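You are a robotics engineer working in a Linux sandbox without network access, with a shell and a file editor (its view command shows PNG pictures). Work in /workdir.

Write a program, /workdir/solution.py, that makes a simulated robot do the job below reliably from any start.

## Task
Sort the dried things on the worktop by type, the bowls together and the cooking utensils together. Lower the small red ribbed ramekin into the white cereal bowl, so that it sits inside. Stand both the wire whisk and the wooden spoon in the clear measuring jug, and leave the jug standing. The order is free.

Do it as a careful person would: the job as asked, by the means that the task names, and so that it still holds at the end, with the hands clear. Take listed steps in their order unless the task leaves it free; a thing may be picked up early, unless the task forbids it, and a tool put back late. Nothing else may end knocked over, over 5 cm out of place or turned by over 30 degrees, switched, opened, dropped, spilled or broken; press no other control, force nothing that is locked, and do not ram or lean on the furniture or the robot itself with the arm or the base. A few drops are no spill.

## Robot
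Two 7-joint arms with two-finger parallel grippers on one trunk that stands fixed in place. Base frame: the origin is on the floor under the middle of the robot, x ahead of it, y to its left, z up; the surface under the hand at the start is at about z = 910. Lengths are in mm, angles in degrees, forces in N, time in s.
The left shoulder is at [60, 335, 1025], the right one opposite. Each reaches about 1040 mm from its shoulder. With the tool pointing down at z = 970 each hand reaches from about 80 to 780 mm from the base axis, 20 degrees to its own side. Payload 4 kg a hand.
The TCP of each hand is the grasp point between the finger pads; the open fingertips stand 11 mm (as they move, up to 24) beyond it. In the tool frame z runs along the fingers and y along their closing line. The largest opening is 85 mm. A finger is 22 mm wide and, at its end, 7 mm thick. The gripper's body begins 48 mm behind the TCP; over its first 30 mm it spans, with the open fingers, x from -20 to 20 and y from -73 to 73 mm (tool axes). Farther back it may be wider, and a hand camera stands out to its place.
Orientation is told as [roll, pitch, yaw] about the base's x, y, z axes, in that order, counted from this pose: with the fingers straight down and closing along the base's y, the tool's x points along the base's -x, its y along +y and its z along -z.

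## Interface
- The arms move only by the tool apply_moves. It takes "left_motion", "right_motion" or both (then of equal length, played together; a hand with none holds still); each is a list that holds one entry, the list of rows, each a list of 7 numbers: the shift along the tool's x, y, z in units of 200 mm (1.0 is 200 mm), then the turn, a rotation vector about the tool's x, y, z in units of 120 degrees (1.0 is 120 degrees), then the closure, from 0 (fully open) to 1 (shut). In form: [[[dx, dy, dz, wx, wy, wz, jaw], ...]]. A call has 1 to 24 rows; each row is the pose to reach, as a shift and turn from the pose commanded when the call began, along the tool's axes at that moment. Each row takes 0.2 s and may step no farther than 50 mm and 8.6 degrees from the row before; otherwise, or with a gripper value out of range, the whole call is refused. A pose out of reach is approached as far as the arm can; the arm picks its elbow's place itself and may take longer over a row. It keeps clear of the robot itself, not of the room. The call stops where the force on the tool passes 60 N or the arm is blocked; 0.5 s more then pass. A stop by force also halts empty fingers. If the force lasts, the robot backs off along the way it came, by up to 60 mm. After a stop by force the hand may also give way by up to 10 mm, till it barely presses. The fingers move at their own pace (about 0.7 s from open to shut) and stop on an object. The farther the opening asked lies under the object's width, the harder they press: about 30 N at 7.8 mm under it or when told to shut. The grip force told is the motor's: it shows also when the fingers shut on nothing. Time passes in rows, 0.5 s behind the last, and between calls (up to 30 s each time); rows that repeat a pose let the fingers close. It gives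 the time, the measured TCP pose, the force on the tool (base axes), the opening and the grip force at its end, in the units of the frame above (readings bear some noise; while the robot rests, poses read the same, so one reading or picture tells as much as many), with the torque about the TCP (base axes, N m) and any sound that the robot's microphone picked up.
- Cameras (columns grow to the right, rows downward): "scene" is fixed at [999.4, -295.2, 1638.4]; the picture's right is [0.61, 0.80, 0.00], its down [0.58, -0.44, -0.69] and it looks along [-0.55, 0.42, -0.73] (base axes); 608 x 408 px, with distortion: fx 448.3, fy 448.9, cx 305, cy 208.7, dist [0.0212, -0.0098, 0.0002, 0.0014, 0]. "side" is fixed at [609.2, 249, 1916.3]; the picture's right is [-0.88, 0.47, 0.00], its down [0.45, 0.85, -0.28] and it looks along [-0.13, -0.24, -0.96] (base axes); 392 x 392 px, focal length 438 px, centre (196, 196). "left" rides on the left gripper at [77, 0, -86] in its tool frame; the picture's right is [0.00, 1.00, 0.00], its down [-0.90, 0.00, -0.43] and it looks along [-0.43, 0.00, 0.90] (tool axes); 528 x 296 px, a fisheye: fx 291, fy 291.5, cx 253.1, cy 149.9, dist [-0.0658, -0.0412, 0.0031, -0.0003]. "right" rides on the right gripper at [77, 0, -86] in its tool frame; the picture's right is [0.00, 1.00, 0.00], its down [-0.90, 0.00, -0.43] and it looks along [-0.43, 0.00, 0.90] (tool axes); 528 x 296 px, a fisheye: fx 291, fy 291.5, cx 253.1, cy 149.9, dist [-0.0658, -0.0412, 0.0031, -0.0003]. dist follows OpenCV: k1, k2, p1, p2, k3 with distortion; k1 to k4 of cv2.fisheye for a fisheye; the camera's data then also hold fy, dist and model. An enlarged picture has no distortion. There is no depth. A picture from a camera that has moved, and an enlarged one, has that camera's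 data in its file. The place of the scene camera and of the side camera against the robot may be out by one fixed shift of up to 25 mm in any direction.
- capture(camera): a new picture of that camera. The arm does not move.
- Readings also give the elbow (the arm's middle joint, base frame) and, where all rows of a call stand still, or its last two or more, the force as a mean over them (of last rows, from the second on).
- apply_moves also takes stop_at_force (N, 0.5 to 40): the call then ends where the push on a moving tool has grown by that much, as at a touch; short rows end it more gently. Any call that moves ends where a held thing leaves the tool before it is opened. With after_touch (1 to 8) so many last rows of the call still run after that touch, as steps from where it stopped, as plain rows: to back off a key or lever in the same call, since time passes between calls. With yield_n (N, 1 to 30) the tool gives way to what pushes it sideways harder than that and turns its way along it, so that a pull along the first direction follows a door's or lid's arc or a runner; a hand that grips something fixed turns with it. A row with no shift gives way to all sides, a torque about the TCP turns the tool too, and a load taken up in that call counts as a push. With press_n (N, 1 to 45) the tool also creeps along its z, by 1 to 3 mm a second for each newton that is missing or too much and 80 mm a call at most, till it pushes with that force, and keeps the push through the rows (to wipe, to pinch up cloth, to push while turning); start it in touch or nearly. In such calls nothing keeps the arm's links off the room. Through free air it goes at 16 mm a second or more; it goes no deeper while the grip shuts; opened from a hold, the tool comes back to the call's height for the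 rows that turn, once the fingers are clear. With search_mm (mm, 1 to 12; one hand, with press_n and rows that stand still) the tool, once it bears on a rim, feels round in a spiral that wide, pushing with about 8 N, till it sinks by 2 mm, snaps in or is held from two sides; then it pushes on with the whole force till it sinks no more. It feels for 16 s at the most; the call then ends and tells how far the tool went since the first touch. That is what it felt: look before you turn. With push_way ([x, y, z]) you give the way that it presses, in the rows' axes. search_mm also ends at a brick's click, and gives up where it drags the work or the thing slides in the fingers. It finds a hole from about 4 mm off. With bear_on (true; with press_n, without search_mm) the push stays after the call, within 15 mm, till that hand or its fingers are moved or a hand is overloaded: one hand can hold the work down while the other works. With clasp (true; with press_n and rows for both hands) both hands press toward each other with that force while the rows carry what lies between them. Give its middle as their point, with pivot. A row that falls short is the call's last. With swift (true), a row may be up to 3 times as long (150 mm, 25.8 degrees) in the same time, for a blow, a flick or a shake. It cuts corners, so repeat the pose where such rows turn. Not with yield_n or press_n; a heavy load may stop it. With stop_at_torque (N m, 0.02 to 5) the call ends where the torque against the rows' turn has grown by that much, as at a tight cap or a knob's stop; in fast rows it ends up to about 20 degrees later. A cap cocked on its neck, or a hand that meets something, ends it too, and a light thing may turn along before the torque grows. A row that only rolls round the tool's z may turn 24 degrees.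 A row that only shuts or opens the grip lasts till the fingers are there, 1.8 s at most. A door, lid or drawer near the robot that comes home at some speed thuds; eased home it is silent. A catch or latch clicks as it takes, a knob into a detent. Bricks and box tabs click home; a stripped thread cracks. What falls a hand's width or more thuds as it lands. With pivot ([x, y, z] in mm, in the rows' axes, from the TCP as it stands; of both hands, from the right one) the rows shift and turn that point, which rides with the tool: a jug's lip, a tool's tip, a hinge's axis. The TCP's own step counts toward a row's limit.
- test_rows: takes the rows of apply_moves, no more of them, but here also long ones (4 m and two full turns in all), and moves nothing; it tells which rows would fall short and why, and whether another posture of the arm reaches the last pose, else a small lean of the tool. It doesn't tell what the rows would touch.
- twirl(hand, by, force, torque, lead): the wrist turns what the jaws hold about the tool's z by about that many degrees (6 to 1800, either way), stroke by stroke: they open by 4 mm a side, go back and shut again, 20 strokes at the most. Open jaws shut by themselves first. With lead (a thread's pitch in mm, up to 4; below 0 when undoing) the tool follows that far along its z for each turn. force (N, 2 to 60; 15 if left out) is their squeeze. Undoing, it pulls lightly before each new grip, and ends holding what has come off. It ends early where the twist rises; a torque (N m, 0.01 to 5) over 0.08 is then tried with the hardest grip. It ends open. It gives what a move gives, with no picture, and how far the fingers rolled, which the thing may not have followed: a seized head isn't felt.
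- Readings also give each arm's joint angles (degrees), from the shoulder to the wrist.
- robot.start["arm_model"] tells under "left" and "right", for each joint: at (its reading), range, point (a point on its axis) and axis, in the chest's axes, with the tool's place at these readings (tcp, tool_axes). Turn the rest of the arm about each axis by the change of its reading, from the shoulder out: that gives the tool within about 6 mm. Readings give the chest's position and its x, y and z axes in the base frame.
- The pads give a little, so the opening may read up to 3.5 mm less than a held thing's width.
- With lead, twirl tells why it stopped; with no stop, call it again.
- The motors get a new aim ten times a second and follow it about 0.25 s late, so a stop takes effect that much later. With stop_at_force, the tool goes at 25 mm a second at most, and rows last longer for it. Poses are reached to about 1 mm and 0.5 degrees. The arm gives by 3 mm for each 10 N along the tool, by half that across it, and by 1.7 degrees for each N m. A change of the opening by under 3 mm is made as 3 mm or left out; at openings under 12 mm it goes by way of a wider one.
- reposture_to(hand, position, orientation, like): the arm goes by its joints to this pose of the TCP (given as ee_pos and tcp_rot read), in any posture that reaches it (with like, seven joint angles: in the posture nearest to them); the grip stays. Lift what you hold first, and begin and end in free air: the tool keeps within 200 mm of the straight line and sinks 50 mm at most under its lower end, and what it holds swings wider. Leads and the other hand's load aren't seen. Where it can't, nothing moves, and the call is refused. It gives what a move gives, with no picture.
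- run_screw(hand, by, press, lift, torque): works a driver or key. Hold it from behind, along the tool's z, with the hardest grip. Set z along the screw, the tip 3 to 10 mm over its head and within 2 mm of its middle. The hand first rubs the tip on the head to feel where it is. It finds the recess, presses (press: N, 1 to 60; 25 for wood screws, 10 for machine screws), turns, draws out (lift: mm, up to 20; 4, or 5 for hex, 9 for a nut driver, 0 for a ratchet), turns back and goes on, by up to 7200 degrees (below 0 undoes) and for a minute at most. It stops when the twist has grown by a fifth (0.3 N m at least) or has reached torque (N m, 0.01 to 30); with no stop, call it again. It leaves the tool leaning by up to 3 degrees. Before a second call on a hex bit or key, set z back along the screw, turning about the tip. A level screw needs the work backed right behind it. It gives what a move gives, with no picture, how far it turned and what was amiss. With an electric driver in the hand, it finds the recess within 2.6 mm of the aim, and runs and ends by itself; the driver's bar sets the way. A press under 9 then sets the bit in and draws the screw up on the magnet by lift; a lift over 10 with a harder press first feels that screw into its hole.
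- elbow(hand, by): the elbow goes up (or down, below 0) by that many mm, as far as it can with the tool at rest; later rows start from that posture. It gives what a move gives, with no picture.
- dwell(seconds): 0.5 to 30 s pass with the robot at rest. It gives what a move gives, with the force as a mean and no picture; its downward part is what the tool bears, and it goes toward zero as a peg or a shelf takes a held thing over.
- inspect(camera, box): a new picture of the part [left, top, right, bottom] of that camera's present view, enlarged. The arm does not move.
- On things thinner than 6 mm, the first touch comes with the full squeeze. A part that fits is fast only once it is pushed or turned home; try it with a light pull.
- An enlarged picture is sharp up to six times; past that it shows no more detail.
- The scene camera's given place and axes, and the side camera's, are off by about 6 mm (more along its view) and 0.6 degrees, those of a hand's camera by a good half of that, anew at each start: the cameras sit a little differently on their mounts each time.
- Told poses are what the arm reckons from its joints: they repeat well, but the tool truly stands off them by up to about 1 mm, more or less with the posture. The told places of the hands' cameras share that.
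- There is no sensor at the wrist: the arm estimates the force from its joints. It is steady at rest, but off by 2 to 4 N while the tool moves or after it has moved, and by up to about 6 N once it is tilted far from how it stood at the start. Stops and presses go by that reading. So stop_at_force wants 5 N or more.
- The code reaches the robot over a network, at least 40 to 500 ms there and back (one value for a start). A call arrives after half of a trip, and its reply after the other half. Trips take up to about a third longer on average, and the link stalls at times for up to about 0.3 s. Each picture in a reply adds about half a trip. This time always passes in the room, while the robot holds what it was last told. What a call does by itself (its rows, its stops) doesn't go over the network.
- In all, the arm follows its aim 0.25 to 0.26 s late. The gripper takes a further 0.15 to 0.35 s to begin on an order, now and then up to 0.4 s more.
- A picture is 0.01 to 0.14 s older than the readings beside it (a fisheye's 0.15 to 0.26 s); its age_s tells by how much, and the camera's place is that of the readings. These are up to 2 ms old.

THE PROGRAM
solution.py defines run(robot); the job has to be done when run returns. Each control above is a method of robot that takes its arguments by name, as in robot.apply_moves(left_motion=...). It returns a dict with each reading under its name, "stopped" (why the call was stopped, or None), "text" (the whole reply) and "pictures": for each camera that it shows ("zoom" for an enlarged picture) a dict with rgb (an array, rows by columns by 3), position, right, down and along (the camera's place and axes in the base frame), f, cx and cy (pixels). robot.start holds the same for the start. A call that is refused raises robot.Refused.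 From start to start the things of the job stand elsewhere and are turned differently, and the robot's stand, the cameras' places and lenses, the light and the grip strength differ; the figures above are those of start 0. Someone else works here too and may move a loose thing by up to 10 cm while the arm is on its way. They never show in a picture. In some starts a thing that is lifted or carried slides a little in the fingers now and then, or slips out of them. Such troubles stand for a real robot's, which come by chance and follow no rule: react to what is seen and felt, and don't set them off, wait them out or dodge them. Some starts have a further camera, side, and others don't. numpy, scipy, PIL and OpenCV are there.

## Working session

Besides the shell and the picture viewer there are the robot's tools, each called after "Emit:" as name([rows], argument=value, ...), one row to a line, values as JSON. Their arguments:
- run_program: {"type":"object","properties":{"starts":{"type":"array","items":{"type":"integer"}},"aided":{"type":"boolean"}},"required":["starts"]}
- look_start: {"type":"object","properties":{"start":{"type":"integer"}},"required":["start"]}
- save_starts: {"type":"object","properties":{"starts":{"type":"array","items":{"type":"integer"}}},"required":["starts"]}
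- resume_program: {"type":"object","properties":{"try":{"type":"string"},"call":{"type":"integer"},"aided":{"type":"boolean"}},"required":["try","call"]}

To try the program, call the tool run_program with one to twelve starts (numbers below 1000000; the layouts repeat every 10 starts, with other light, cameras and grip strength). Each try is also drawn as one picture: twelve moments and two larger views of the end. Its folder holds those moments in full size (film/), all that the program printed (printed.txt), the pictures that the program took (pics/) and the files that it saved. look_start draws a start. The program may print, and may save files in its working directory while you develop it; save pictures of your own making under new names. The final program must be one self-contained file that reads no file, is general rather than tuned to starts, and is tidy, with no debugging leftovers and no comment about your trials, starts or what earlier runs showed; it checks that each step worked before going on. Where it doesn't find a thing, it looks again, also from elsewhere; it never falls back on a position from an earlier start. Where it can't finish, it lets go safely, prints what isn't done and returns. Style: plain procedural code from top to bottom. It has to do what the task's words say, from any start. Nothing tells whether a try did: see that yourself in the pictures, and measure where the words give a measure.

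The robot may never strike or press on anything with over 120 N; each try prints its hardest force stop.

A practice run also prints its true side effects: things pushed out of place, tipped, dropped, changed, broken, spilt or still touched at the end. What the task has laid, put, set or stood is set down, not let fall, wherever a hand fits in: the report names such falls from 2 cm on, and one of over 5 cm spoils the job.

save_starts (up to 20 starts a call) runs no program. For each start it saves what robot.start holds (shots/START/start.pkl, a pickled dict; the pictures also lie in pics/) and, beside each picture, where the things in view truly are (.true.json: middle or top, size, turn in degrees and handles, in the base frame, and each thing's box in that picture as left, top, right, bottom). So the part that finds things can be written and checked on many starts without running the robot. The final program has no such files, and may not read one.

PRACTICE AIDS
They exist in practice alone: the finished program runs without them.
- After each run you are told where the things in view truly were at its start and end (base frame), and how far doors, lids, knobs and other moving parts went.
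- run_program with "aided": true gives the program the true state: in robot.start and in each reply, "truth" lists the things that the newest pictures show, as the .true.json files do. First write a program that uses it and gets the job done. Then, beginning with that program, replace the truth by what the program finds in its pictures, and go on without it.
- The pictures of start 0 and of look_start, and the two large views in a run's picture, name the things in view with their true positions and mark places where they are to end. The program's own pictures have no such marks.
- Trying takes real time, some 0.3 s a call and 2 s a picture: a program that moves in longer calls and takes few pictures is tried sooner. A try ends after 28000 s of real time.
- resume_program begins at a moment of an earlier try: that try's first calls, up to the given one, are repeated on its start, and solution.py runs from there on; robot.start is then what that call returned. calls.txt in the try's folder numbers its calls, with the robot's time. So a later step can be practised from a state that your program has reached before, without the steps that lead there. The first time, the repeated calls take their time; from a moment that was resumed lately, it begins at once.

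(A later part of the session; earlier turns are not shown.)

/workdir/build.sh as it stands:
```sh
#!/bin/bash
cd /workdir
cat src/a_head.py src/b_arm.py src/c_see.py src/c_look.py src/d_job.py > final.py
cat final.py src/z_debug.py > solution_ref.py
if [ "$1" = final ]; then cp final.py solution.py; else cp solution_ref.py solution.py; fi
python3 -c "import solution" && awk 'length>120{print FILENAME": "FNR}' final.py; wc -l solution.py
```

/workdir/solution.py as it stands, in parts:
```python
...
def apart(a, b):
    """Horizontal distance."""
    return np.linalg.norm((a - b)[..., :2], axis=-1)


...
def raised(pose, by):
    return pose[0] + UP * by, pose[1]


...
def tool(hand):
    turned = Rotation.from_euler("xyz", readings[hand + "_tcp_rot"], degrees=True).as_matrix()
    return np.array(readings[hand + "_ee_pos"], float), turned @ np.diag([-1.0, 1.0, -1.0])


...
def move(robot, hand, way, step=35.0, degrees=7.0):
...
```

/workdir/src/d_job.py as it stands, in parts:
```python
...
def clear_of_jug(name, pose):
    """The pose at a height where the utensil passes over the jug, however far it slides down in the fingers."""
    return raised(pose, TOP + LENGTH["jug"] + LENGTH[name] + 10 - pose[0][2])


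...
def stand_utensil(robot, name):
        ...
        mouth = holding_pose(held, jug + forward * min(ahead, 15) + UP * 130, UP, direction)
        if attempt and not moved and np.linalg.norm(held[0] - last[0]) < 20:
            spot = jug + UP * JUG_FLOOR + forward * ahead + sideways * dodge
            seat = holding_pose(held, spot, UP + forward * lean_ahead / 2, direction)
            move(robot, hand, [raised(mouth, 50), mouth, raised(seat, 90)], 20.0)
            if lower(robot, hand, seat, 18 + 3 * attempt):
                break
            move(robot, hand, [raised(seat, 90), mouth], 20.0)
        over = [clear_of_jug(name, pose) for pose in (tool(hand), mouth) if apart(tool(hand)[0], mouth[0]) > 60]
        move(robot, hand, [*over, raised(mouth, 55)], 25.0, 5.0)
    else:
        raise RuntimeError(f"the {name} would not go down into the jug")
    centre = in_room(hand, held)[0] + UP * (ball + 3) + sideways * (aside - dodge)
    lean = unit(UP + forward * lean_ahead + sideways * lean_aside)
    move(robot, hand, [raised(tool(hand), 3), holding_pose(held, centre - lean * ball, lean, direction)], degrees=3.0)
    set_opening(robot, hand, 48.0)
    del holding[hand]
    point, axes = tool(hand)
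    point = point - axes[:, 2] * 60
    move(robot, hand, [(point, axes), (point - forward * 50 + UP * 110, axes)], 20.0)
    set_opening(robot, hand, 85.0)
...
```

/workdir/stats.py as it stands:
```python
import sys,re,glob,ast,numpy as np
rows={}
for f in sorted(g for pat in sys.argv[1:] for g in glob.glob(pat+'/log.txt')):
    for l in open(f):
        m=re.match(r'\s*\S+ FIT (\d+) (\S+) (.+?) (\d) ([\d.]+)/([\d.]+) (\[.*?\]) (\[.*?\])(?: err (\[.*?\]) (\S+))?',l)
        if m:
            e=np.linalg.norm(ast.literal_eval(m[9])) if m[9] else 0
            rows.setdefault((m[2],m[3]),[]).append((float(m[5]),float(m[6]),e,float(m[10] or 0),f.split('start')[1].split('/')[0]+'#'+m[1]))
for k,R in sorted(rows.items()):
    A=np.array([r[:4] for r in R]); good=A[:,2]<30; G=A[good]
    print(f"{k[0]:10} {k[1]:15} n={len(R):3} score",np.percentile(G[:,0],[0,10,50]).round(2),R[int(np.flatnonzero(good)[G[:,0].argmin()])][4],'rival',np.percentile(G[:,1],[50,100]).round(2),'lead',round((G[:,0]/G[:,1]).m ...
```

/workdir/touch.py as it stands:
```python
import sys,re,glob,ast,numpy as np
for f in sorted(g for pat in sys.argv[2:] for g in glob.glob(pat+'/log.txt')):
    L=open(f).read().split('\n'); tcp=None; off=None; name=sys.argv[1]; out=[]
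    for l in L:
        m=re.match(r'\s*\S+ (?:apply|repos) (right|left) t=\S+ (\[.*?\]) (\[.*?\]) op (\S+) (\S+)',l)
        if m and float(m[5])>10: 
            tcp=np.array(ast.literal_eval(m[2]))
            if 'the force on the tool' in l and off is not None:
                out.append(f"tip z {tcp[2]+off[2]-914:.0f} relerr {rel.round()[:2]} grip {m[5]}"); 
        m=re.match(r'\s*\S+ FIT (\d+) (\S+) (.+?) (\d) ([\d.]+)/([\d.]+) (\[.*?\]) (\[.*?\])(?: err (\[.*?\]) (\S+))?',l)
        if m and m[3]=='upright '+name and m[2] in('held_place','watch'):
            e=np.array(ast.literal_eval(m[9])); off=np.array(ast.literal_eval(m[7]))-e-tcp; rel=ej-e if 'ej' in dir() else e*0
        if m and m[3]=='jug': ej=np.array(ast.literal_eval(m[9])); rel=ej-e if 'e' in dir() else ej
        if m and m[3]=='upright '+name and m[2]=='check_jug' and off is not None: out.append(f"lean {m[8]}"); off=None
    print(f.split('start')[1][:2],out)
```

Emit:
run_program(starts=[61,71,76,77,74,75,72,78,79,80,81,86], aided=true)

```text
start 61: the program ran to its end; ended at 433 s after 163 calls; force stops 0; side effects: none; picture: runs/016_start61/film.png
truly, at the start (base frame, mm): ramekin middle [338.0, 134.0, 933.0], turned 62.0 degrees; cereal bowl middle [682.0, 82.0, 944.0], turned 149.0 degrees; whisk middle [430.0, -187.0, 937.0], turned 0.0 degrees; measuring jug top [756.0, -149.0, 914.0], turned -44.0 degrees; wooden spoon middle [440.0, -67.0, 918.0], turned 0.0 degrees; measuring jug middle [766.0, -159.0, 982.0], turned -44.0 degrees
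truly, at the end (base frame, mm): ramekin middle [682.0, 83.0, 949.0], turned 70.0 degrees; cereal bowl middle [682.0, 82.0, 944.0], turned 149.0 degrees; whisk middle [733.0, -122.0, 1037.0], turned -59.0 degrees; measuring jug top [758.0, -149.0, 914.0], turned -44.0 degrees; wooden spoon middle [806.0, -133.0, 1060.0], turned -165.0 degrees
truly, parts that move: soap pump slides from 0 (shut) to 13 (open) mm: -0 at the start, -0 to -0 on the way, -0 at the end; top left unit drawer slides from 0 (shut) to 555 (open) mm: 0 at the start, 0 to 0 on the way, 0 at the end; tap spout turns from 0 (shut) to 60 (open) degrees: 0 at the start, 0 to 0 on the way, 0 at the end
Starting afresh: stopped in row 12 (right hand): the held thing left the tool; the commanded pose is now the m
Starting afresh: stopped in row 7 (right hand): the held thing left the tool; the commanded pose is now the me
Starting afresh: stopped in row 7 (right hand): the held thing left the tool; the commanded pose is now the me

start 71: the program ran to its end; ended at 297 s after 107 calls; force stops 0; side effects: none; picture: runs/016_start71/film.png
truly, at the start (base frame, mm): ramekin middle [338.0, 134.0, 933.0], turned 62.0 degrees; cereal bowl middle [682.0, 82.0, 944.0], turned 149.0 degrees; whisk middle [430.0, -187.0, 937.0], turned 0.0 degrees; measuring jug top [756.0, -149.0, 914.0], turned -44.0 degrees; wooden spoon middle [440.0, -67.0, 918.0], turned 0.0 degrees
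truly, at the end (base frame, mm): ramekin middle [684.0, 83.0, 949.0], turned 72.0 degrees; cereal bowl middle [683.0, 82.0, 944.0], turned 148.0 degrees; whisk middle [721.0, -122.0, 1031.0], turned -45.0 degrees; measuring jug top [759.0, -148.0, 914.0], turned -45.0 degrees; wooden spoon middle [808.0, -137.0, 1060.0], turned -168.0 degrees
truly, parts that move: soap pump slides from 0 (shut) to 13 (open) mm: -0 at the start, -0 to -0 on the way, -0 at the end; top left unit drawer slides from 0 (shut) to 555 (open) mm: 0 at the start, 0 to 0 on the way, 0 at the end; crockery cupboard door turns from 0 (shut) to 108 (open) degrees: 0 at the start, 0 to 0 on the way, 0 at the end; tap spout turns from 0 (shut) to 60 (open) degrees: 0 at the start, 0 to 0 on the way, 0 at the end
Starting afresh: the fingers shut to 0.0 mm on the ramekin

start 76: the program ran to its end; ended at 256 s after 85 calls; force stops 0; side effects: none; picture: runs/016_start76/film.png
truly, at the start (base frame, mm): ramekin middle [409.0, -2.0, 933.0], turned 153.0 degrees; cereal bowl middle [638.0, 92.0, 944.0], turned 56.0 degrees; whisk middle [480.0, -219.0, 937.0], turned 0.0 degrees; measuring jug top [886.0, -33.0, 914.0], turned 93.0 degrees; wooden spoon middle [405.0, -149.0, 918.0], turned 1.0 degrees
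truly, at the end (base frame, mm): ramekin middle [640.0, 92.0, 949.0], turned 176.0 degrees; cereal bowl middle [638.0, 92.0, 944.0], turned 56.0 degrees; whisk middle [861.0, -7.0, 1038.0], turned -58.0 degrees; measuring jug top [890.0, -32.0, 914.0], turned 94.0 degrees; wooden spoon middle [937.0, -13.0, 1059.0], turned -158.0 degrees
truly, parts that move: top left unit drawer slides from 0 (shut) to 555 (open) mm: 0 at the start, 0 to 0 on the way, 0 at the end; crockery cupboard door turns from 0 (shut) to 108 (open) degrees: 0 at the start, 0 to 0 on the way, 0 at the end; soap pump slides from 0 (shut) to 13 (open) mm: -0 at the start, -0 to -0 on the way, -0 at the end; tap spout turns from 0 (shut) to 60 (open) degrees: 0 at the start, 0 to 0 on the way, 0 at the end

start 77: the program ran to its end; ended at 250 s after 95 calls; force stops 0; side effects: none; picture: runs/016_start77/film.png
truly, at the start (base frame, mm): ramekin middle [559.0, 114.0, 933.0], turned -6.0 degrees; cereal bowl middle [786.0, 83.0, 944.0], turned 89.0 degrees; whisk middle [430.0, -234.0, 937.0], turned 0.0 degrees; measuring jug top [792.0, -178.0, 914.0], turned -141.0 degrees; wooden spoon middle [573.0, -38.0, 918.0], turned -2.0 degrees; checked tea towel middle [599.0, 446.0, 911.0], its own corners [[264.0, 680.0, 911.0], [268.0, 217.0, 912.0], [930.0, 209.0, 911.0], [925.0, 671.0, 911.0]], 100% lying open; top left unit drawer middle [525.0, 430.0, 788.0], slid to 0.0 (shut 0.0, open 555.0)
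truly, at the end (base frame, mm): ramekin middle [787.0, 84.0, 949.0], turned -1.0 degrees; cereal bowl middle [786.0, 83.0, 944.0], turned 89.0 degrees; whisk middle [756.0, -158.0, 1034.0], turned -44.0 degrees; measuring jug top [791.0, -181.0, 914.0], turned -140.0 degrees; wooden spoon middle [838.0, -141.0, 1057.0], turned -121.0 degrees; checked tea towel middle [599.0, 446.0, 911.0], its own corners [[264.0, 680.0, 911.0], [268.0, 217.0, 912.0], [930.0, 209.0, 911.0], [925.0, 671.0, 911.0]], 100% lying open
truly, parts that move: top left unit drawer slides from 0 (shut) to 555 (open) mm: 0 at the start, 0 to 0 on the way, 0 at the end; soap pump slides from 0 (shut) to 13 (open) mm: -0 at the start, -0 to -0 on the way, -0 at the end; food waste caddy lid turns from 0 (shut) to 108 (open) degrees: -0 at the start, -0 to -0 on the way, -0 at the end; tap spout turns from 0 (shut) to 60 (open) degrees: 0 at the start, 0 to 0 on the way, 0 at the end

start 74: the program ran to its end; ended at 256 s after 92 calls; force stops 0; side effects: none; picture: runs/016_start74/film.png
truly, at the start (base frame, mm): ramekin middle [498.0, 197.0, 933.0], turned -154.0 degrees; cereal bowl middle [686.0, 112.0, 944.0], turned -156.0 degrees; whisk middle [390.0, -135.0, 937.0], turned -2.0 degrees; measuring jug top [804.0, -110.0, 914.0], turned 178.0 degrees; wooden spoon middle [418.0, 61.0, 918.0], turned -9.0 degrees; checked tea towel middle [599.0, 496.0, 911.0], its own corners [[264.0, 730.0, 911.0], [268.0, 267.0, 912.0], [930.0, 259.0, 911.0], [925.0, 721.0, 911.0]], 100% lying open
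truly, at the end (base frame, mm): ramekin middle [687.0, 113.0, 949.0], turned -157.0 degrees; cereal bowl middle [686.0, 112.0, 944.0], turned -156.0 degrees; whisk middle [769.0, -99.0, 1039.0], turned -37.0 degrees; measuring jug top [803.0, -112.0, 914.0], turned 178.0 degrees; wooden spoon middle [864.0, -115.0, 1057.0], turned 166.0 degrees
truly, parts that move: soap pump slides from 0 (shut) to 13 (open) mm: -0 at the start, -0 to -0 on the way, -0 at the end; top left unit drawer slides from 0 (shut) to 555 (open) mm: 0 at the start, 0 to 0 on the way, 0 at the end; crockery cupboard door turns from 0 (shut) to 108 (open) degrees: 0 at the start, 0 to 0 on the way, 0 at the end; tap spout turns from 0 (shut) to 60 (open) degrees: 0 at the start, 0 to 0 on the way, 0 at the end

start 75: the program ran to its end; ended at 268 s after 106 calls; force stops 0; side effects: none; picture: runs/016_start75/film.png
truly, at the start (base frame, mm): ramekin middle [551.0, -20.0, 933.0], turned -34.0 degrees; cereal bowl middle [754.0, 128.0, 944.0], turned -13.0 degrees; whisk middle [430.0, -170.0, 937.0], turned 0.0 degrees; measuring jug top [754.0, -85.0, 914.0], turned -143.0 degrees; wooden spoon middle [377.0, 95.0, 918.0], turned -89.0 degrees
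truly, at the end (base frame, mm): ramekin middle [755.0, 128.0, 949.0], turned -35.0 degrees; cereal bowl middle [754.0, 128.0, 944.0], turned -13.0 degrees; whisk middle [720.0, -50.0, 1041.0], turned -63.0 degrees; measuring jug top [752.0, -77.0, 914.0], turned -143.0 degrees; wooden spoon middle [797.0, -43.0, 1048.0], turned -137.0 degrees
truly, parts that move: soap pump slides from 0 (shut) to 13 (open) mm: -0 at the start, -0 to -0 on the way, -0 at the end; top left unit drawer slides from 0 (shut) to 555 (open) mm: 0 at the start, 0 to 0 on the way, 0 at the end; crockery cupboard door turns from 0 (shut) to 108 (open) degrees: 0 at the start, 0 to 0 on the way, 0 at the end; tap spout turns from 0 (shut) to 60 (open) degrees: 0 at the start, 0 to 0 on the way, 0 at the end

start 72: the program ran to its end; ended at 238 s after 86 calls; force stops 0; side effects: none; picture: runs/016_start72/film.png
truly, at the start (base frame, mm): ramekin middle [400.0, 201.0, 933.0], turned -91.0 degrees; cereal bowl middle [861.0, 158.0, 944.0], turned 168.0 degrees; whisk middle [537.0, -82.0, 937.0], turned -172.0 degrees; measuring jug top [807.0, -126.0, 914.0], turned 49.0 degrees; wooden spoon middle [399.0, 51.0, 918.0], turned 170.0 degrees
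truly, at the end (base frame, mm): ramekin middle [862.0, 158.0, 949.0], turned -138.0 degrees; cereal bowl middle [860.0, 158.0, 944.0], turned 168.0 degrees; whisk middle [774.0, -104.0, 1037.0], turned -48.0 degrees; measuring jug top [808.0, -127.0, 914.0], turned 49.0 degrees; wooden spoon middle [857.0, -116.0, 1060.0], turned -174.0 degrees
truly, parts that move: soap pump slides from 0 (shut) to 13 (open) mm: -0 at the start, -0 to -0 on the way, -0 at the end; top left unit drawer slides from 0 (shut) to 555 (open) mm: 0 at the start, 0 to 0 on the way, 0 at the end; second left unit drawer slides from 0 (shut) to 555 (open) mm: 0 at the start, 0 to 0 on the way, 0 at the end; crockery cupboard door turns from 0 (shut) to 108 (open) degrees: 0 at the start, 0 to 0 on the way, 0 at the end; tap spout turns from 0 (shut) to 60 (open) degrees: 0 at the start, 0 to 0 on the way, 0 at the end

start 78: the program ran to its end; ended at 259 s after 98 calls; force stops 0; side effects: none; picture: runs/016_start78/film.png
truly, at the start (base frame, mm): ramekin middle [542.0, 33.0, 933.0], turned 82.0 degrees; cereal bowl middle [786.0, 170.0, 944.0], turned 79.0 degrees; whisk middle [464.0, -163.0, 937.0], turned -18.0 degrees; measuring jug top [756.0, -90.0, 914.0], turned 40.0 degrees; wooden spoon middle [393.0, 104.0, 918.0], turned 105.0 degrees
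truly, at the end (base frame, mm): ramekin middle [787.0, 173.0, 949.0], turned 86.0 degrees; cereal bowl middle [787.0, 171.0, 944.0], turned 79.0 degrees; whisk middle [727.0, -61.0, 1034.0], turned -49.0 degrees; measuring jug top [756.0, -90.0, 914.0], turned 40.0 degrees; wooden spoon middle [805.0, -74.0, 1061.0], turned -168.0 degrees; checked tea towel middle [549.0, 496.0, 911.0], its own corners [[214.0, 730.0, 911.0], [218.0, 267.0, 912.0], [880.0, 259.0, 911.0], [875.0, 721.0, 911.0]], 100% lying open
truly, parts that move: soap pump slides from 0 (shut) to 13 (open) mm: -0 at the start, -0 to -0 on the way, -0 at the end; spray bottle trigger turns from 0 (shut) to 20 (open) degrees: -0 at the start, -0 to -0 on the way, -0 at the end; tap spout turns from 0 (shut) to 60 (open) degrees: 0 at the start, 0 to 0 on the way, 0 at the end

start 79: the program ran to its end; ended at 304 s after 107 calls; force stops 0; side effects: none; picture: runs/016_start79/film.png
truly, at the start (base frame, mm): ramekin middle [321.0, 195.0, 933.0], turned -56.0 degrees; cereal bowl middle [604.0, 135.0, 944.0], turned 26.0 degrees; whisk middle [479.0, -121.0, 937.0], turned 177.0 degrees; measuring jug top [793.0, -66.0, 914.0], turned -19.0 degrees; wooden spoon middle [440.0, -20.0, 918.0], turned 0.0 degrees
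truly, at the end (base frame, mm): ramekin middle [605.0, 136.0, 949.0], turned -46.0 degrees; cereal bowl middle [604.0, 135.0, 944.0], turned 26.0 degrees; whisk middle [770.0, -46.0, 1042.0], turned -59.0 degrees; measuring jug top [793.0, -66.0, 914.0], turned -19.0 degrees; wooden spoon middle [840.0, -49.0, 1059.0], turned -159.0 degrees
truly, parts that move: soap pump slides from 0 (shut) to 13 (open) mm: -0 at the start, -0 to -0 on the way, -0 at the end; top left unit drawer slides from 0 (shut) to 555 (open) mm: 0 at the start, 0 to 0 on the way, 0 at the end; second left unit drawer slides from 0 (shut) to 555 (open) mm: 0 at the start, 0 to 0 on the way, 0 at the end; crockery cupboard door turns from 0 (shut) to 108 (open) degrees: 0 at the start, 0 to 0 on the way, 0 at the end; tap spout turns from 0 (shut) to 60 (open) degrees: 0 at the start, 0 to 0 on the way, 0 at the end
Starting afresh: stopped in row 12 (right hand): the held thing left the tool; the commanded pose is now the m

start 80: the program ran to its end; ended at 268 s after 92 calls; force stops 0; side effects: none; picture: runs/016_start80/film.png
truly, at the start (base frame, mm): ramekin middle [486.0, 213.0, 933.0], turned -26.0 degrees; cereal bowl middle [747.0, 211.0, 944.0], turned -73.0 degrees; whisk middle [375.0, -59.0, 937.0], turned 172.0 degrees; measuring jug top [737.0, -44.0, 914.0], turned -86.0 degrees; wooden spoon middle [457.0, 94.0, 918.0], turned -4.0 degrees; measuring jug middle [738.0, -59.0, 982.0], turned -86.0 degrees
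truly, at the end (base frame, mm): ramekin middle [749.0, 218.0, 949.0], turned -28.0 degrees; cereal bowl middle [748.0, 212.0, 944.0], turned -73.0 degrees; whisk middle [702.0, -28.0, 1037.0], turned -36.0 degrees; measuring jug top [737.0, -44.0, 914.0], turned -86.0 degrees; wooden spoon middle [783.0, -21.0, 1062.0], turned -153.0 degrees
truly, parts that move: soap pump slides from 0 (shut) to 13 (open) mm: -0 at the start, -0 to -0 on the way, -0 at the end; top left unit drawer slides from 0 (shut) to 555 (open) mm: 0 at the start, 0 to 0 on the way, 0 at the end; food waste caddy lid turns from 0 (shut) to 108 (open) degrees: -0 at the start, -0 to -0 on the way, -0 at the end; crockery cupboard door turns from 0 (shut) to 108 (open) degrees: 0 at the start, 0 to 0 on the way, 0 at the end; tap spout turns from 0 (shut) to 60 (open) degrees: 0 at the start, 0 to 0 on the way, 0 at the end

start 81: the program ran to its end; ended at 253 s after 91 calls; force stops 0; side effects: none; picture: runs/016_start81/film.png
truly, at the start (base frame, mm): ramekin middle [338.0, 134.0, 933.0], turned 62.0 degrees; cereal bowl middle [682.0, 82.0, 944.0], turned 149.0 degrees; whisk middle [430.0, -187.0, 937.0], turned 0.0 degrees; measuring jug top [756.0, -149.0, 914.0], turned -44.0 degrees; wooden spoon middle [440.0, -67.0, 918.0], turned 0.0 degrees
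truly, at the end (base frame, mm): ramekin middle [682.0, 82.0, 949.0], turned 82.0 degrees; cereal bowl middle [682.0, 82.0, 944.0], turned 149.0 degrees; whisk middle [724.0, -115.0, 1029.0], turned -53.0 degrees; measuring jug top [756.0, -149.0, 914.0], turned -45.0 degrees; wooden spoon middle [804.0, -137.0, 1061.0], turned -165.0 degrees
truly, parts that move: soap pump slides from 0 (shut) to 13 (open) mm: -0 at the start, -0 to -0 on the way, -0 at the end; top left unit drawer slides from 0 (shut) to 555 (open) mm: 0 at the start, 0 to 0 on the way, 0 at the end; crockery cupboard door turns from 0 (shut) to 108 (open) degrees: 0 at the start, 0 to 0 on the way, 0 at the end; tap spout turns from 0 (shut) to 60 (open) degrees: 0 at the start, 0 to 0 on the way, 0 at the end

start 86: the program ran to its end; ended at 264 s after 85 calls; force stops 0; side effects: none; picture: runs/016_start86/film.png
truly, at the start (base frame, mm): ramekin middle [409.0, -2.0, 933.0], turned 153.0 degrees; cereal bowl middle [638.0, 92.0, 944.0], turned 56.0 degrees; whisk middle [480.0, -219.0, 937.0], turned 0.0 degrees; measuring jug top [886.0, -33.0, 914.0], turned 93.0 degrees; wooden spoon middle [405.0, -149.0, 918.0], turned 1.0 degrees
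truly, at the end (base frame, mm): ramekin middle [638.0, 93.0, 949.0], turned 175.0 degrees; cereal bowl middle [638.0, 92.0, 944.0], turned 56.0 degrees; whisk middle [850.0, -13.0, 1038.0], turned -50.0 degrees; measuring jug top [886.0, -33.0, 914.0], turned 93.0 degrees; wooden spoon middle [933.0, -14.0, 1060.0], turned -159.0 degrees
truly, parts that move: top left unit drawer slides from 0 (shut) to 555 (open) mm: 0 at the start, 0 to 0 on the way, 0 at the end; crockery cupboard door turns from 0 (shut) to 108 (open) degrees: 0 at the start, 0 to 0 on the way, 0 at the end; soap pump slides from 0 (shut) to 13 (open) mm: -0 at the start, -0 to -0 on the way, -0 at the end; tap spout turns from 0 (shut) to 60 (open) degrees: 0 at the start, 0 to 0 on the way, 0 at the end
```

```bash
cd /workdir && for s in 61 79; do echo == $s; grep -B2 "left the tool" runs/016_start$s/log.txt | cut -c1-130 | grep -v PRINT; done; python3 troubles.py runs/016_* | tr '|' '\n' | grep -E "^runs|MOVED" | cut -c1-130; python3 stats.py 'runs/016_*' | cut -c1-250; python3 touch.py spoon 'runs/016_*' | cut -c1-170;  python3 touch.py whisk 'runs/016_*' | cut -c1-170
```

```text
== 61
 177.8 apply right t=180.7 [375.2, -187.7, 935.3] [22, 13, -2, 114, 0, 53, 157] op 45.1 0.0  
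 180.7 apply right t=181.9 [375.1, -187.8, 935.2] [22, 13, -2, 114, 0, 53, 157] op 20.0 22.7  
 181.9 apply right t=185.0 [374.6, -187.9, 1136.0] [21, 4, -3, 86, 0, 90, 157] op 0.0 18.0 stopped in row 12 (right hand): the hel
--
 235.2 apply right t=238.0 [341.6, -133.0, 935.1] [37, 13, 3, 114, -1, 53, -172] op 45.1 0.1  
 238.0 apply right t=239.9 [341.6, -133.0, 935.3] [37, 13, 3, 114, -1, 53, -172] op 20.0 22.4  
 239.9 apply right t=241.6 [341.6, -133.2, 1036.7] [37, 6, 3, 102, 0, 72, -172] op 0.0 18.9 stopped in row 7 (right hand): the hel
--
 294.8 apply right t=297.6 [370.0, -172.9, 936.1] [27, 13, 0, 114, 0, 53, -173] op 45.1 0.1  
 297.6 apply right t=299.0 [369.8, -173.0, 935.9] [27, 13, 0, 114, 0, 53, -173] op 20.4 22.8  
 299.0 apply right t=300.8 [369.5, -172.5, 1041.3] [27, 6, 0, 101, 0, 73, -173] op 0.0 18.3 stopped in row 7 (right hand): the hel
== 79
 170.9 apply right t=173.9 [534.5, -123.8, 935.2] [23, 33, 0, 81, 0, 65, -26] op 45.2 0.1  
 173.9 apply right t=175.9 [534.4, -123.8, 935.3] [23, 33, 0, 81, 0, 65, -26] op 20.0 21.5  
 175.9 apply right t=179.3 [533.8, -123.6, 1135.3] [23, 29, 0, 51, 0, 100, -25] op 0.0 17.8 stopped in row 12 (right hand): the he
runs/016_start61 grip 22.8   6 held ramekin centre in tool [-5. 42. 38.] tilt 7
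  11 MOVED spoon by [ 36. -57.   0.] turn 4 [sil>pick_up>look_again spoon]
  24 MOVED whisk by [-84. 186.  17.] turn 41 [survey whisk]
  31 MOVED whisk by [ 42. -53. -33.] turn 10 [survey whisk]
  38 MOVED whisk by [ -3. -10.   0.] turn 3 [survey whisk]
runs/016_start71 grip 35.8   6 MOVED ramekin by [  5. -52.   0.] turn 0 [survey ramekin]
runs/016_start72 grip 42.4   6 held ramekin centre in tool [-14.  38.  27.] tilt 3
runs/016_start74 grip 37.5   6 held ramekin centre in tool [-3. 40. 34.] tilt 7
  18 MOVED whisk by [ -14. -151.    6.] turn 27 [sil>pick_up>look_again whisk]
  19 MOVED whisk by [-23. -49. -11.] turn 2 [sil>pick_up>look_again whisk]
runs/016_start75 grip 44.3   5 MOVED ramekin by [46. 57.  0.] turn 0 [kin>pick_up>look_again ramekin]
runs/016_start76 grip 33.5   6 held ramekin centre in tool [-3. 40. 31.] tilt 3
runs/016_start77 grip 22.4   5 MOVED ramekin by [-15. -90.   0.] turn 0 [kin>pick_up>look_again ramekin]
runs/016_start78 grip 41.0   6 held ramekin centre in tool [-9. 39. 27.] tilt 2
  18 MOVED whisk by [77.  4.  0.] turn 0 [sil>pick_up>look_again whisk]
  19 MOVED whisk by [17.  1.  0.] turn 0 [sil>pick_up>look_again whisk]
runs/016_start79 grip 20.9   6 held ramekin centre in tool [-1. 41. 33.] tilt 4
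  10 MOVED spoon by [55. 18.  0.] turn 1 [sil>pick_up>look_again spoon]
  19 MOVED whisk by [ 14. -71.   3.] turn 17 [survey whisk]
runs/016_start80 grip 37.9   6 held ramekin centre in tool [-9. 40. 34.] tilt 4
  10 MOVED spoon by [-57. -18.   0.] turn 1 [sil>pick_up>look_again spoon]
  11 MOVED spoon by [-22.  -8.   0.] turn 0 [sil>pick_up>look_again spoon]
runs/016_start81 grip 37.7   5 MOVED ramekin by [  3. -60.   0.] turn 0 [kin>pick_up>look_again ramekin]
runs/016_start86 grip 22.2   6 held ramekin centre in tool [-3. 40. 32.] tilt 4
check_jug  jug             n= 24 score [0.59 0.62 0.7 ] 75#35 rival [0.32 0.43] lead 1.6 err [3. 7. 9.] BAD []
check_jug  upright spoon   n= 24 score [0.55 0.57 0.64] 80#28 rival [0.29 0.57] lead 1.07 err [ 5. 11. 14.] BAD []
check_jug  upright whisk   n= 12 score [0.48 0.48 0.52] 61#50 rival [0.38 0.42] lead 1.24 err [20. 24. 28.] BAD [('77#30', 0.5, 37)]
look_again bowl            n= 13 score [0.54 0.56 0.59] 72#6 rival [0.42 0.48] lead 1.17 err [ 4.  8. 10.] BAD []
look_again jug             n= 55 score [0.57 0.58 0.62] 71#25 rival [0.33 0.48] lead 1.26 err [ 4. 12. 13.] BAD []
look_again ramekin         n= 47 score [0.57 0.6  0.7 ] 76#5 rival [0.22 0.35] lead 1.71 err [2. 6. 8.] BAD []
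look_again spoon           n= 33 score [0.43 0.55 0.6 ] 61#11 rival [0.39 0.42] lead 1.26 err [ 4.  8. 24.] BAD [('79#10', 0.59, 54)]
look_again whisk           n= 47 score [0.32 0.44 0.53] 78#19 rival [0.32 0.42] lead 1.26 err [ 6. 19. 24.] BAD [('61#28', 0.52, 35), ('74#18', 0.52, 116)]
survey     bowl            n= 17 score [0.59 0.6  0.69] 61#27 rival [0.37 0.41] lead 1.54 err [2. 5. 6.] BAD []
survey     jug             n= 17 score [0.51 0.52 0.55] 75#3 rival [0.35 0.49] lead 1.2 err [1. 4. 7.] BAD []
survey     ramekin         n= 13 score [0.49 0.55 0.6 ] 72#3 rival [0.27 0.28] lead 1.81 err [1. 3. 4.] BAD []
survey     spoon           n= 13 score [0.59 0.66 0.67] 75#3 rival [0.43 0.5 ] lead 1.47 err [ 3.  7. 10.] BAD []
survey     whisk           n= 17 score [0.5  0.51 0.55] 61#41 rival [0.42 0.45] lead 1.21 err [ 9. 18. 20.] BAD []
watch      upright ramekin n= 12 score [0.68 0.68 0.68] 72#7 rival [0.34 0.37] lead 1.84 err [5. 7. 8.] BAD []
watch      upright spoon   n= 24 score [0.51 0.61 0.7 ] 86#14 rival [0.48 0.62] lead 1.07 err [5. 8. 8.] BAD []
watch      upright whisk   n= 26 score [0.44 0.47 0.51] 75#28 rival [0.36 0.43] lead 1.17 err [ 8. 19. 26.] BAD [('61#48', 0.5, 31), ('79#28', 0.47, 33)]
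61 ['tip z 1 relerr [-4.  3.] grip 23.0', 'lean [0.22, 0.06, 0.97]']
71 ['tip z 2 relerr [-4.  5.] grip 36.0', 'lean [0.2, 0.06, 0.98]']
72 ['tip z -1 relerr [2. 2.] grip 42.3', 'lean [0.24, 0.04, 0.97]']
74 ['tip z 3 relerr [-10.   1.] grip 37.4', 'lean [0.3, -0.07, 0.95]']
75 ['tip z 1 relerr [-15.   6.] grip 44.1', 'lean [0.52, 0.27, 0.81]']
76 ['tip z 0 relerr [-1.  0.] grip 33.8', 'lean [0.23, 0.1, 0.97]']
77 ['tip z 1 relerr [-6.  2.] grip 23.2', 'lean [0.18, 0.06, 0.98]']
78 ['tip z 9 relerr [-3.  5.] grip 41.0', 'lean [0.14, 0.04, 0.99]']
79 ['tip z -0 relerr [-5. -3.] grip 21.5', 'lean [0.25, 0.09, 0.96]']
80 ['tip z -4 relerr [4. 2.] grip 38.2', 'lean [0.12, 0.05, 0.99]']
81 ['tip z 1 relerr [-6. -4.] grip 37.7', 'lean [0.19, 0.05, 0.98]']
86 ['tip z 0 relerr [ 1. -5.] grip 22.1', 'lean [0.2, 0.08, 0.98]']
61 ['tip z 1 relerr [27.  2.] grip 22.4', 'lean [-0.38, 0.4, 0.84]']
71 ['tip z 1 relerr [1. 2.] grip 36.3', 'lean [-0.38, 0.42, 0.82]']
72 ['tip z 0 relerr [ 0. -5.] grip 42.6', 'lean [-0.29, 0.45, 0.85]']
74 ['tip z 2 relerr [  5. -12.] grip 37.8', 'lean [-0.39, 0.35, 0.85]']
75 ['tip z 64 relerr [-5.  5.] grip 43.8', 'tip z 1 relerr [-6.  3.] grip 43.8', 'lean [-0.17, 0.44, 0.88]']
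76 ['tip z 0 relerr [-4. -5.] grip 34.1', 'lean [-0.21, 0.47, 0.86]']
77 ['tip z 1 relerr [-1. -3.] grip 22.8', 'lean [-0.37, 0.41, 0.83]']
78 ['tip z 2 relerr [5. 5.] grip 40.7', 'lean [-0.31, 0.43, 0.85]']
79 ['tip z 2 relerr [ 32. -10.] grip 21.8', 'lean [-0.24, 0.46, 0.85]']
80 ['tip z 1 relerr [20.  6.] grip 37.5', 'lean [-0.38, 0.35, 0.86]']
81 ['tip z 1 relerr [ 1. -7.] grip 37.6', 'lean [-0.37, 0.42, 0.83]']
86 ['tip z 1 relerr [ 5. -4.] grip 21.9', 'lean [-0.3, 0.44, 0.85]']
```

```bash
cd /workdir && python3 - <<'E'
p='src/d_job.py'; s=open(p).read()
old=s[s.index("        over = [clear_of_jug"):s.index("    else:\n        raise RuntimeError(f\"the {name} would not go down into the jug")]
new='''        way = [raised(mouth, 55)]
        if apart(tool(hand)[0], mouth[0]) > 60:
            way = [clear_of_jug(name, tool(hand)), clear_of_jug(name, mouth), *way]
        move(robot, hand, way, 25.0, 5.0)
'''
open(p,'w').write(s.replace(old,new))
E
./build.sh final && sed -n '/^def clear_of_jug/,/^def run/p' solution.py
```

```text
913 solution.py
def clear_of_jug(name, pose):
    """The pose at a height where the utensil passes over the jug, however far it slides down in the fingers."""
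    return raised(pose, TOP + LENGTH["jug"] + LENGTH[name] + 10 - pose[0][2])


def bring_upright(robot, hand, name, held):
    """Lifts a utensil and turns it, well clear of the jug, to hang head down before it."""
    jug = places["jug"][0]
    direction = outward(hand, jug)
    middle = SHOULDER[hand] + level(direction - 6 * SIDE[hand]) * min(480, apart(jug, SHOULDER[hand]) - 250)
    middle[2] = TOP + 280
    hanging = holding_pose(held, jug + UP * 190 - level(direction) * 190, UP, direction)
    holding[hand].append(high_over(hand, tool(hand)))
    move(robot, hand, holding[hand][-1:], 18.0, 5.0)
    for pose in ((middle, unrolled(hand, middle, -UP)), hanging):
        swing_to(robot, hand, pose)
        holding[hand].append(pose)
    holding[hand].append(clear_of_jug(name, hanging))


def stand_utensil(robot, name):
    """Lowers a utensil to the jug's floor and leans it towards the rim, while the other hand watches."""
    hand, _, held = pick_up(robot, name)
    watcher, jug = OTHER[hand], places["jug"][0]
    bring_upright(robot, hand, name, held)
    swing_to(robot, watcher, watch_pose(watcher, jug, outward(hand, jug), 110, 255))
    ahead, aside, lean_ahead, lean_aside, ball = STANCE[name]
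    for attempt, dodge in enumerate((0, 0, 12, -12, 0, 12)):
        last = held
        held, moved = watch(robot, hand, name, held)
        if -held[0] @ held[1] < 150 or angle_between(held[1], [1, 0, 0]) > 50:
            raise RuntimeError(f"the {name} has slid too far in the fingers")
        jug = places["jug"][0]
        direction = outward(hand, jug)
        forward, sideways = level(direction), level(direction + 90 * SIDE[hand])
        mouth = holding_pose(held, jug + forward * min(ahead, 15) + UP * 130, UP, direction)
        if attempt and not moved and np.linalg.norm(held[0] - last[0]) < 20:
            spot = jug + UP * JUG_FLOOR + forward * ahead + sideways * dodge
            seat = holding_pose(held, spot, UP + forward * lean_ahead / 2, direction)
            move(robot, hand, [raised(mouth, 50), mouth, raised(seat, 90)], 20.0)
            if lower(robot, hand, seat, 18 + 3 * attempt):
                break
            move(robot, hand, [raised(seat, 90), mouth], 20.0)
        way = [raised(mouth, 55)]
        if apart(tool(hand)[0], mouth[0]) > 60:
            way = [clear_of_jug(name, tool(hand)), clear_of_jug(name, mouth), *way]
        move(robot, hand, way, 25.0, 5.0)
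    else:
        raise RuntimeError(f"the {name} would not go down into the jug")
    centre = in_room(hand, held)[0] + UP * (ball + 3) + sideways * (aside - dodge)
    lean = unit(UP + forward * lean_ahead + sideways * lean_aside)
    move(robot, hand, [raised(tool(hand), 3), holding_pose(held, centre - lean * ball, lean, direction)], degrees=3.0)
    set_opening(robot, hand, 48.0)
    del holding[hand]
    point, axes = tool(hand)
    point = point - axes[:, 2] * 60
    move(robot, hand, [(point, axes), (point - forward * 50 + UP * 110, axes)], 20.0)
    set_opening(robot, hand, 85.0)
    check_jug(robot)
    if not at_home(name):
        raise RuntimeError(f"the {name} is not seen in the jug")


def run(robot):
```

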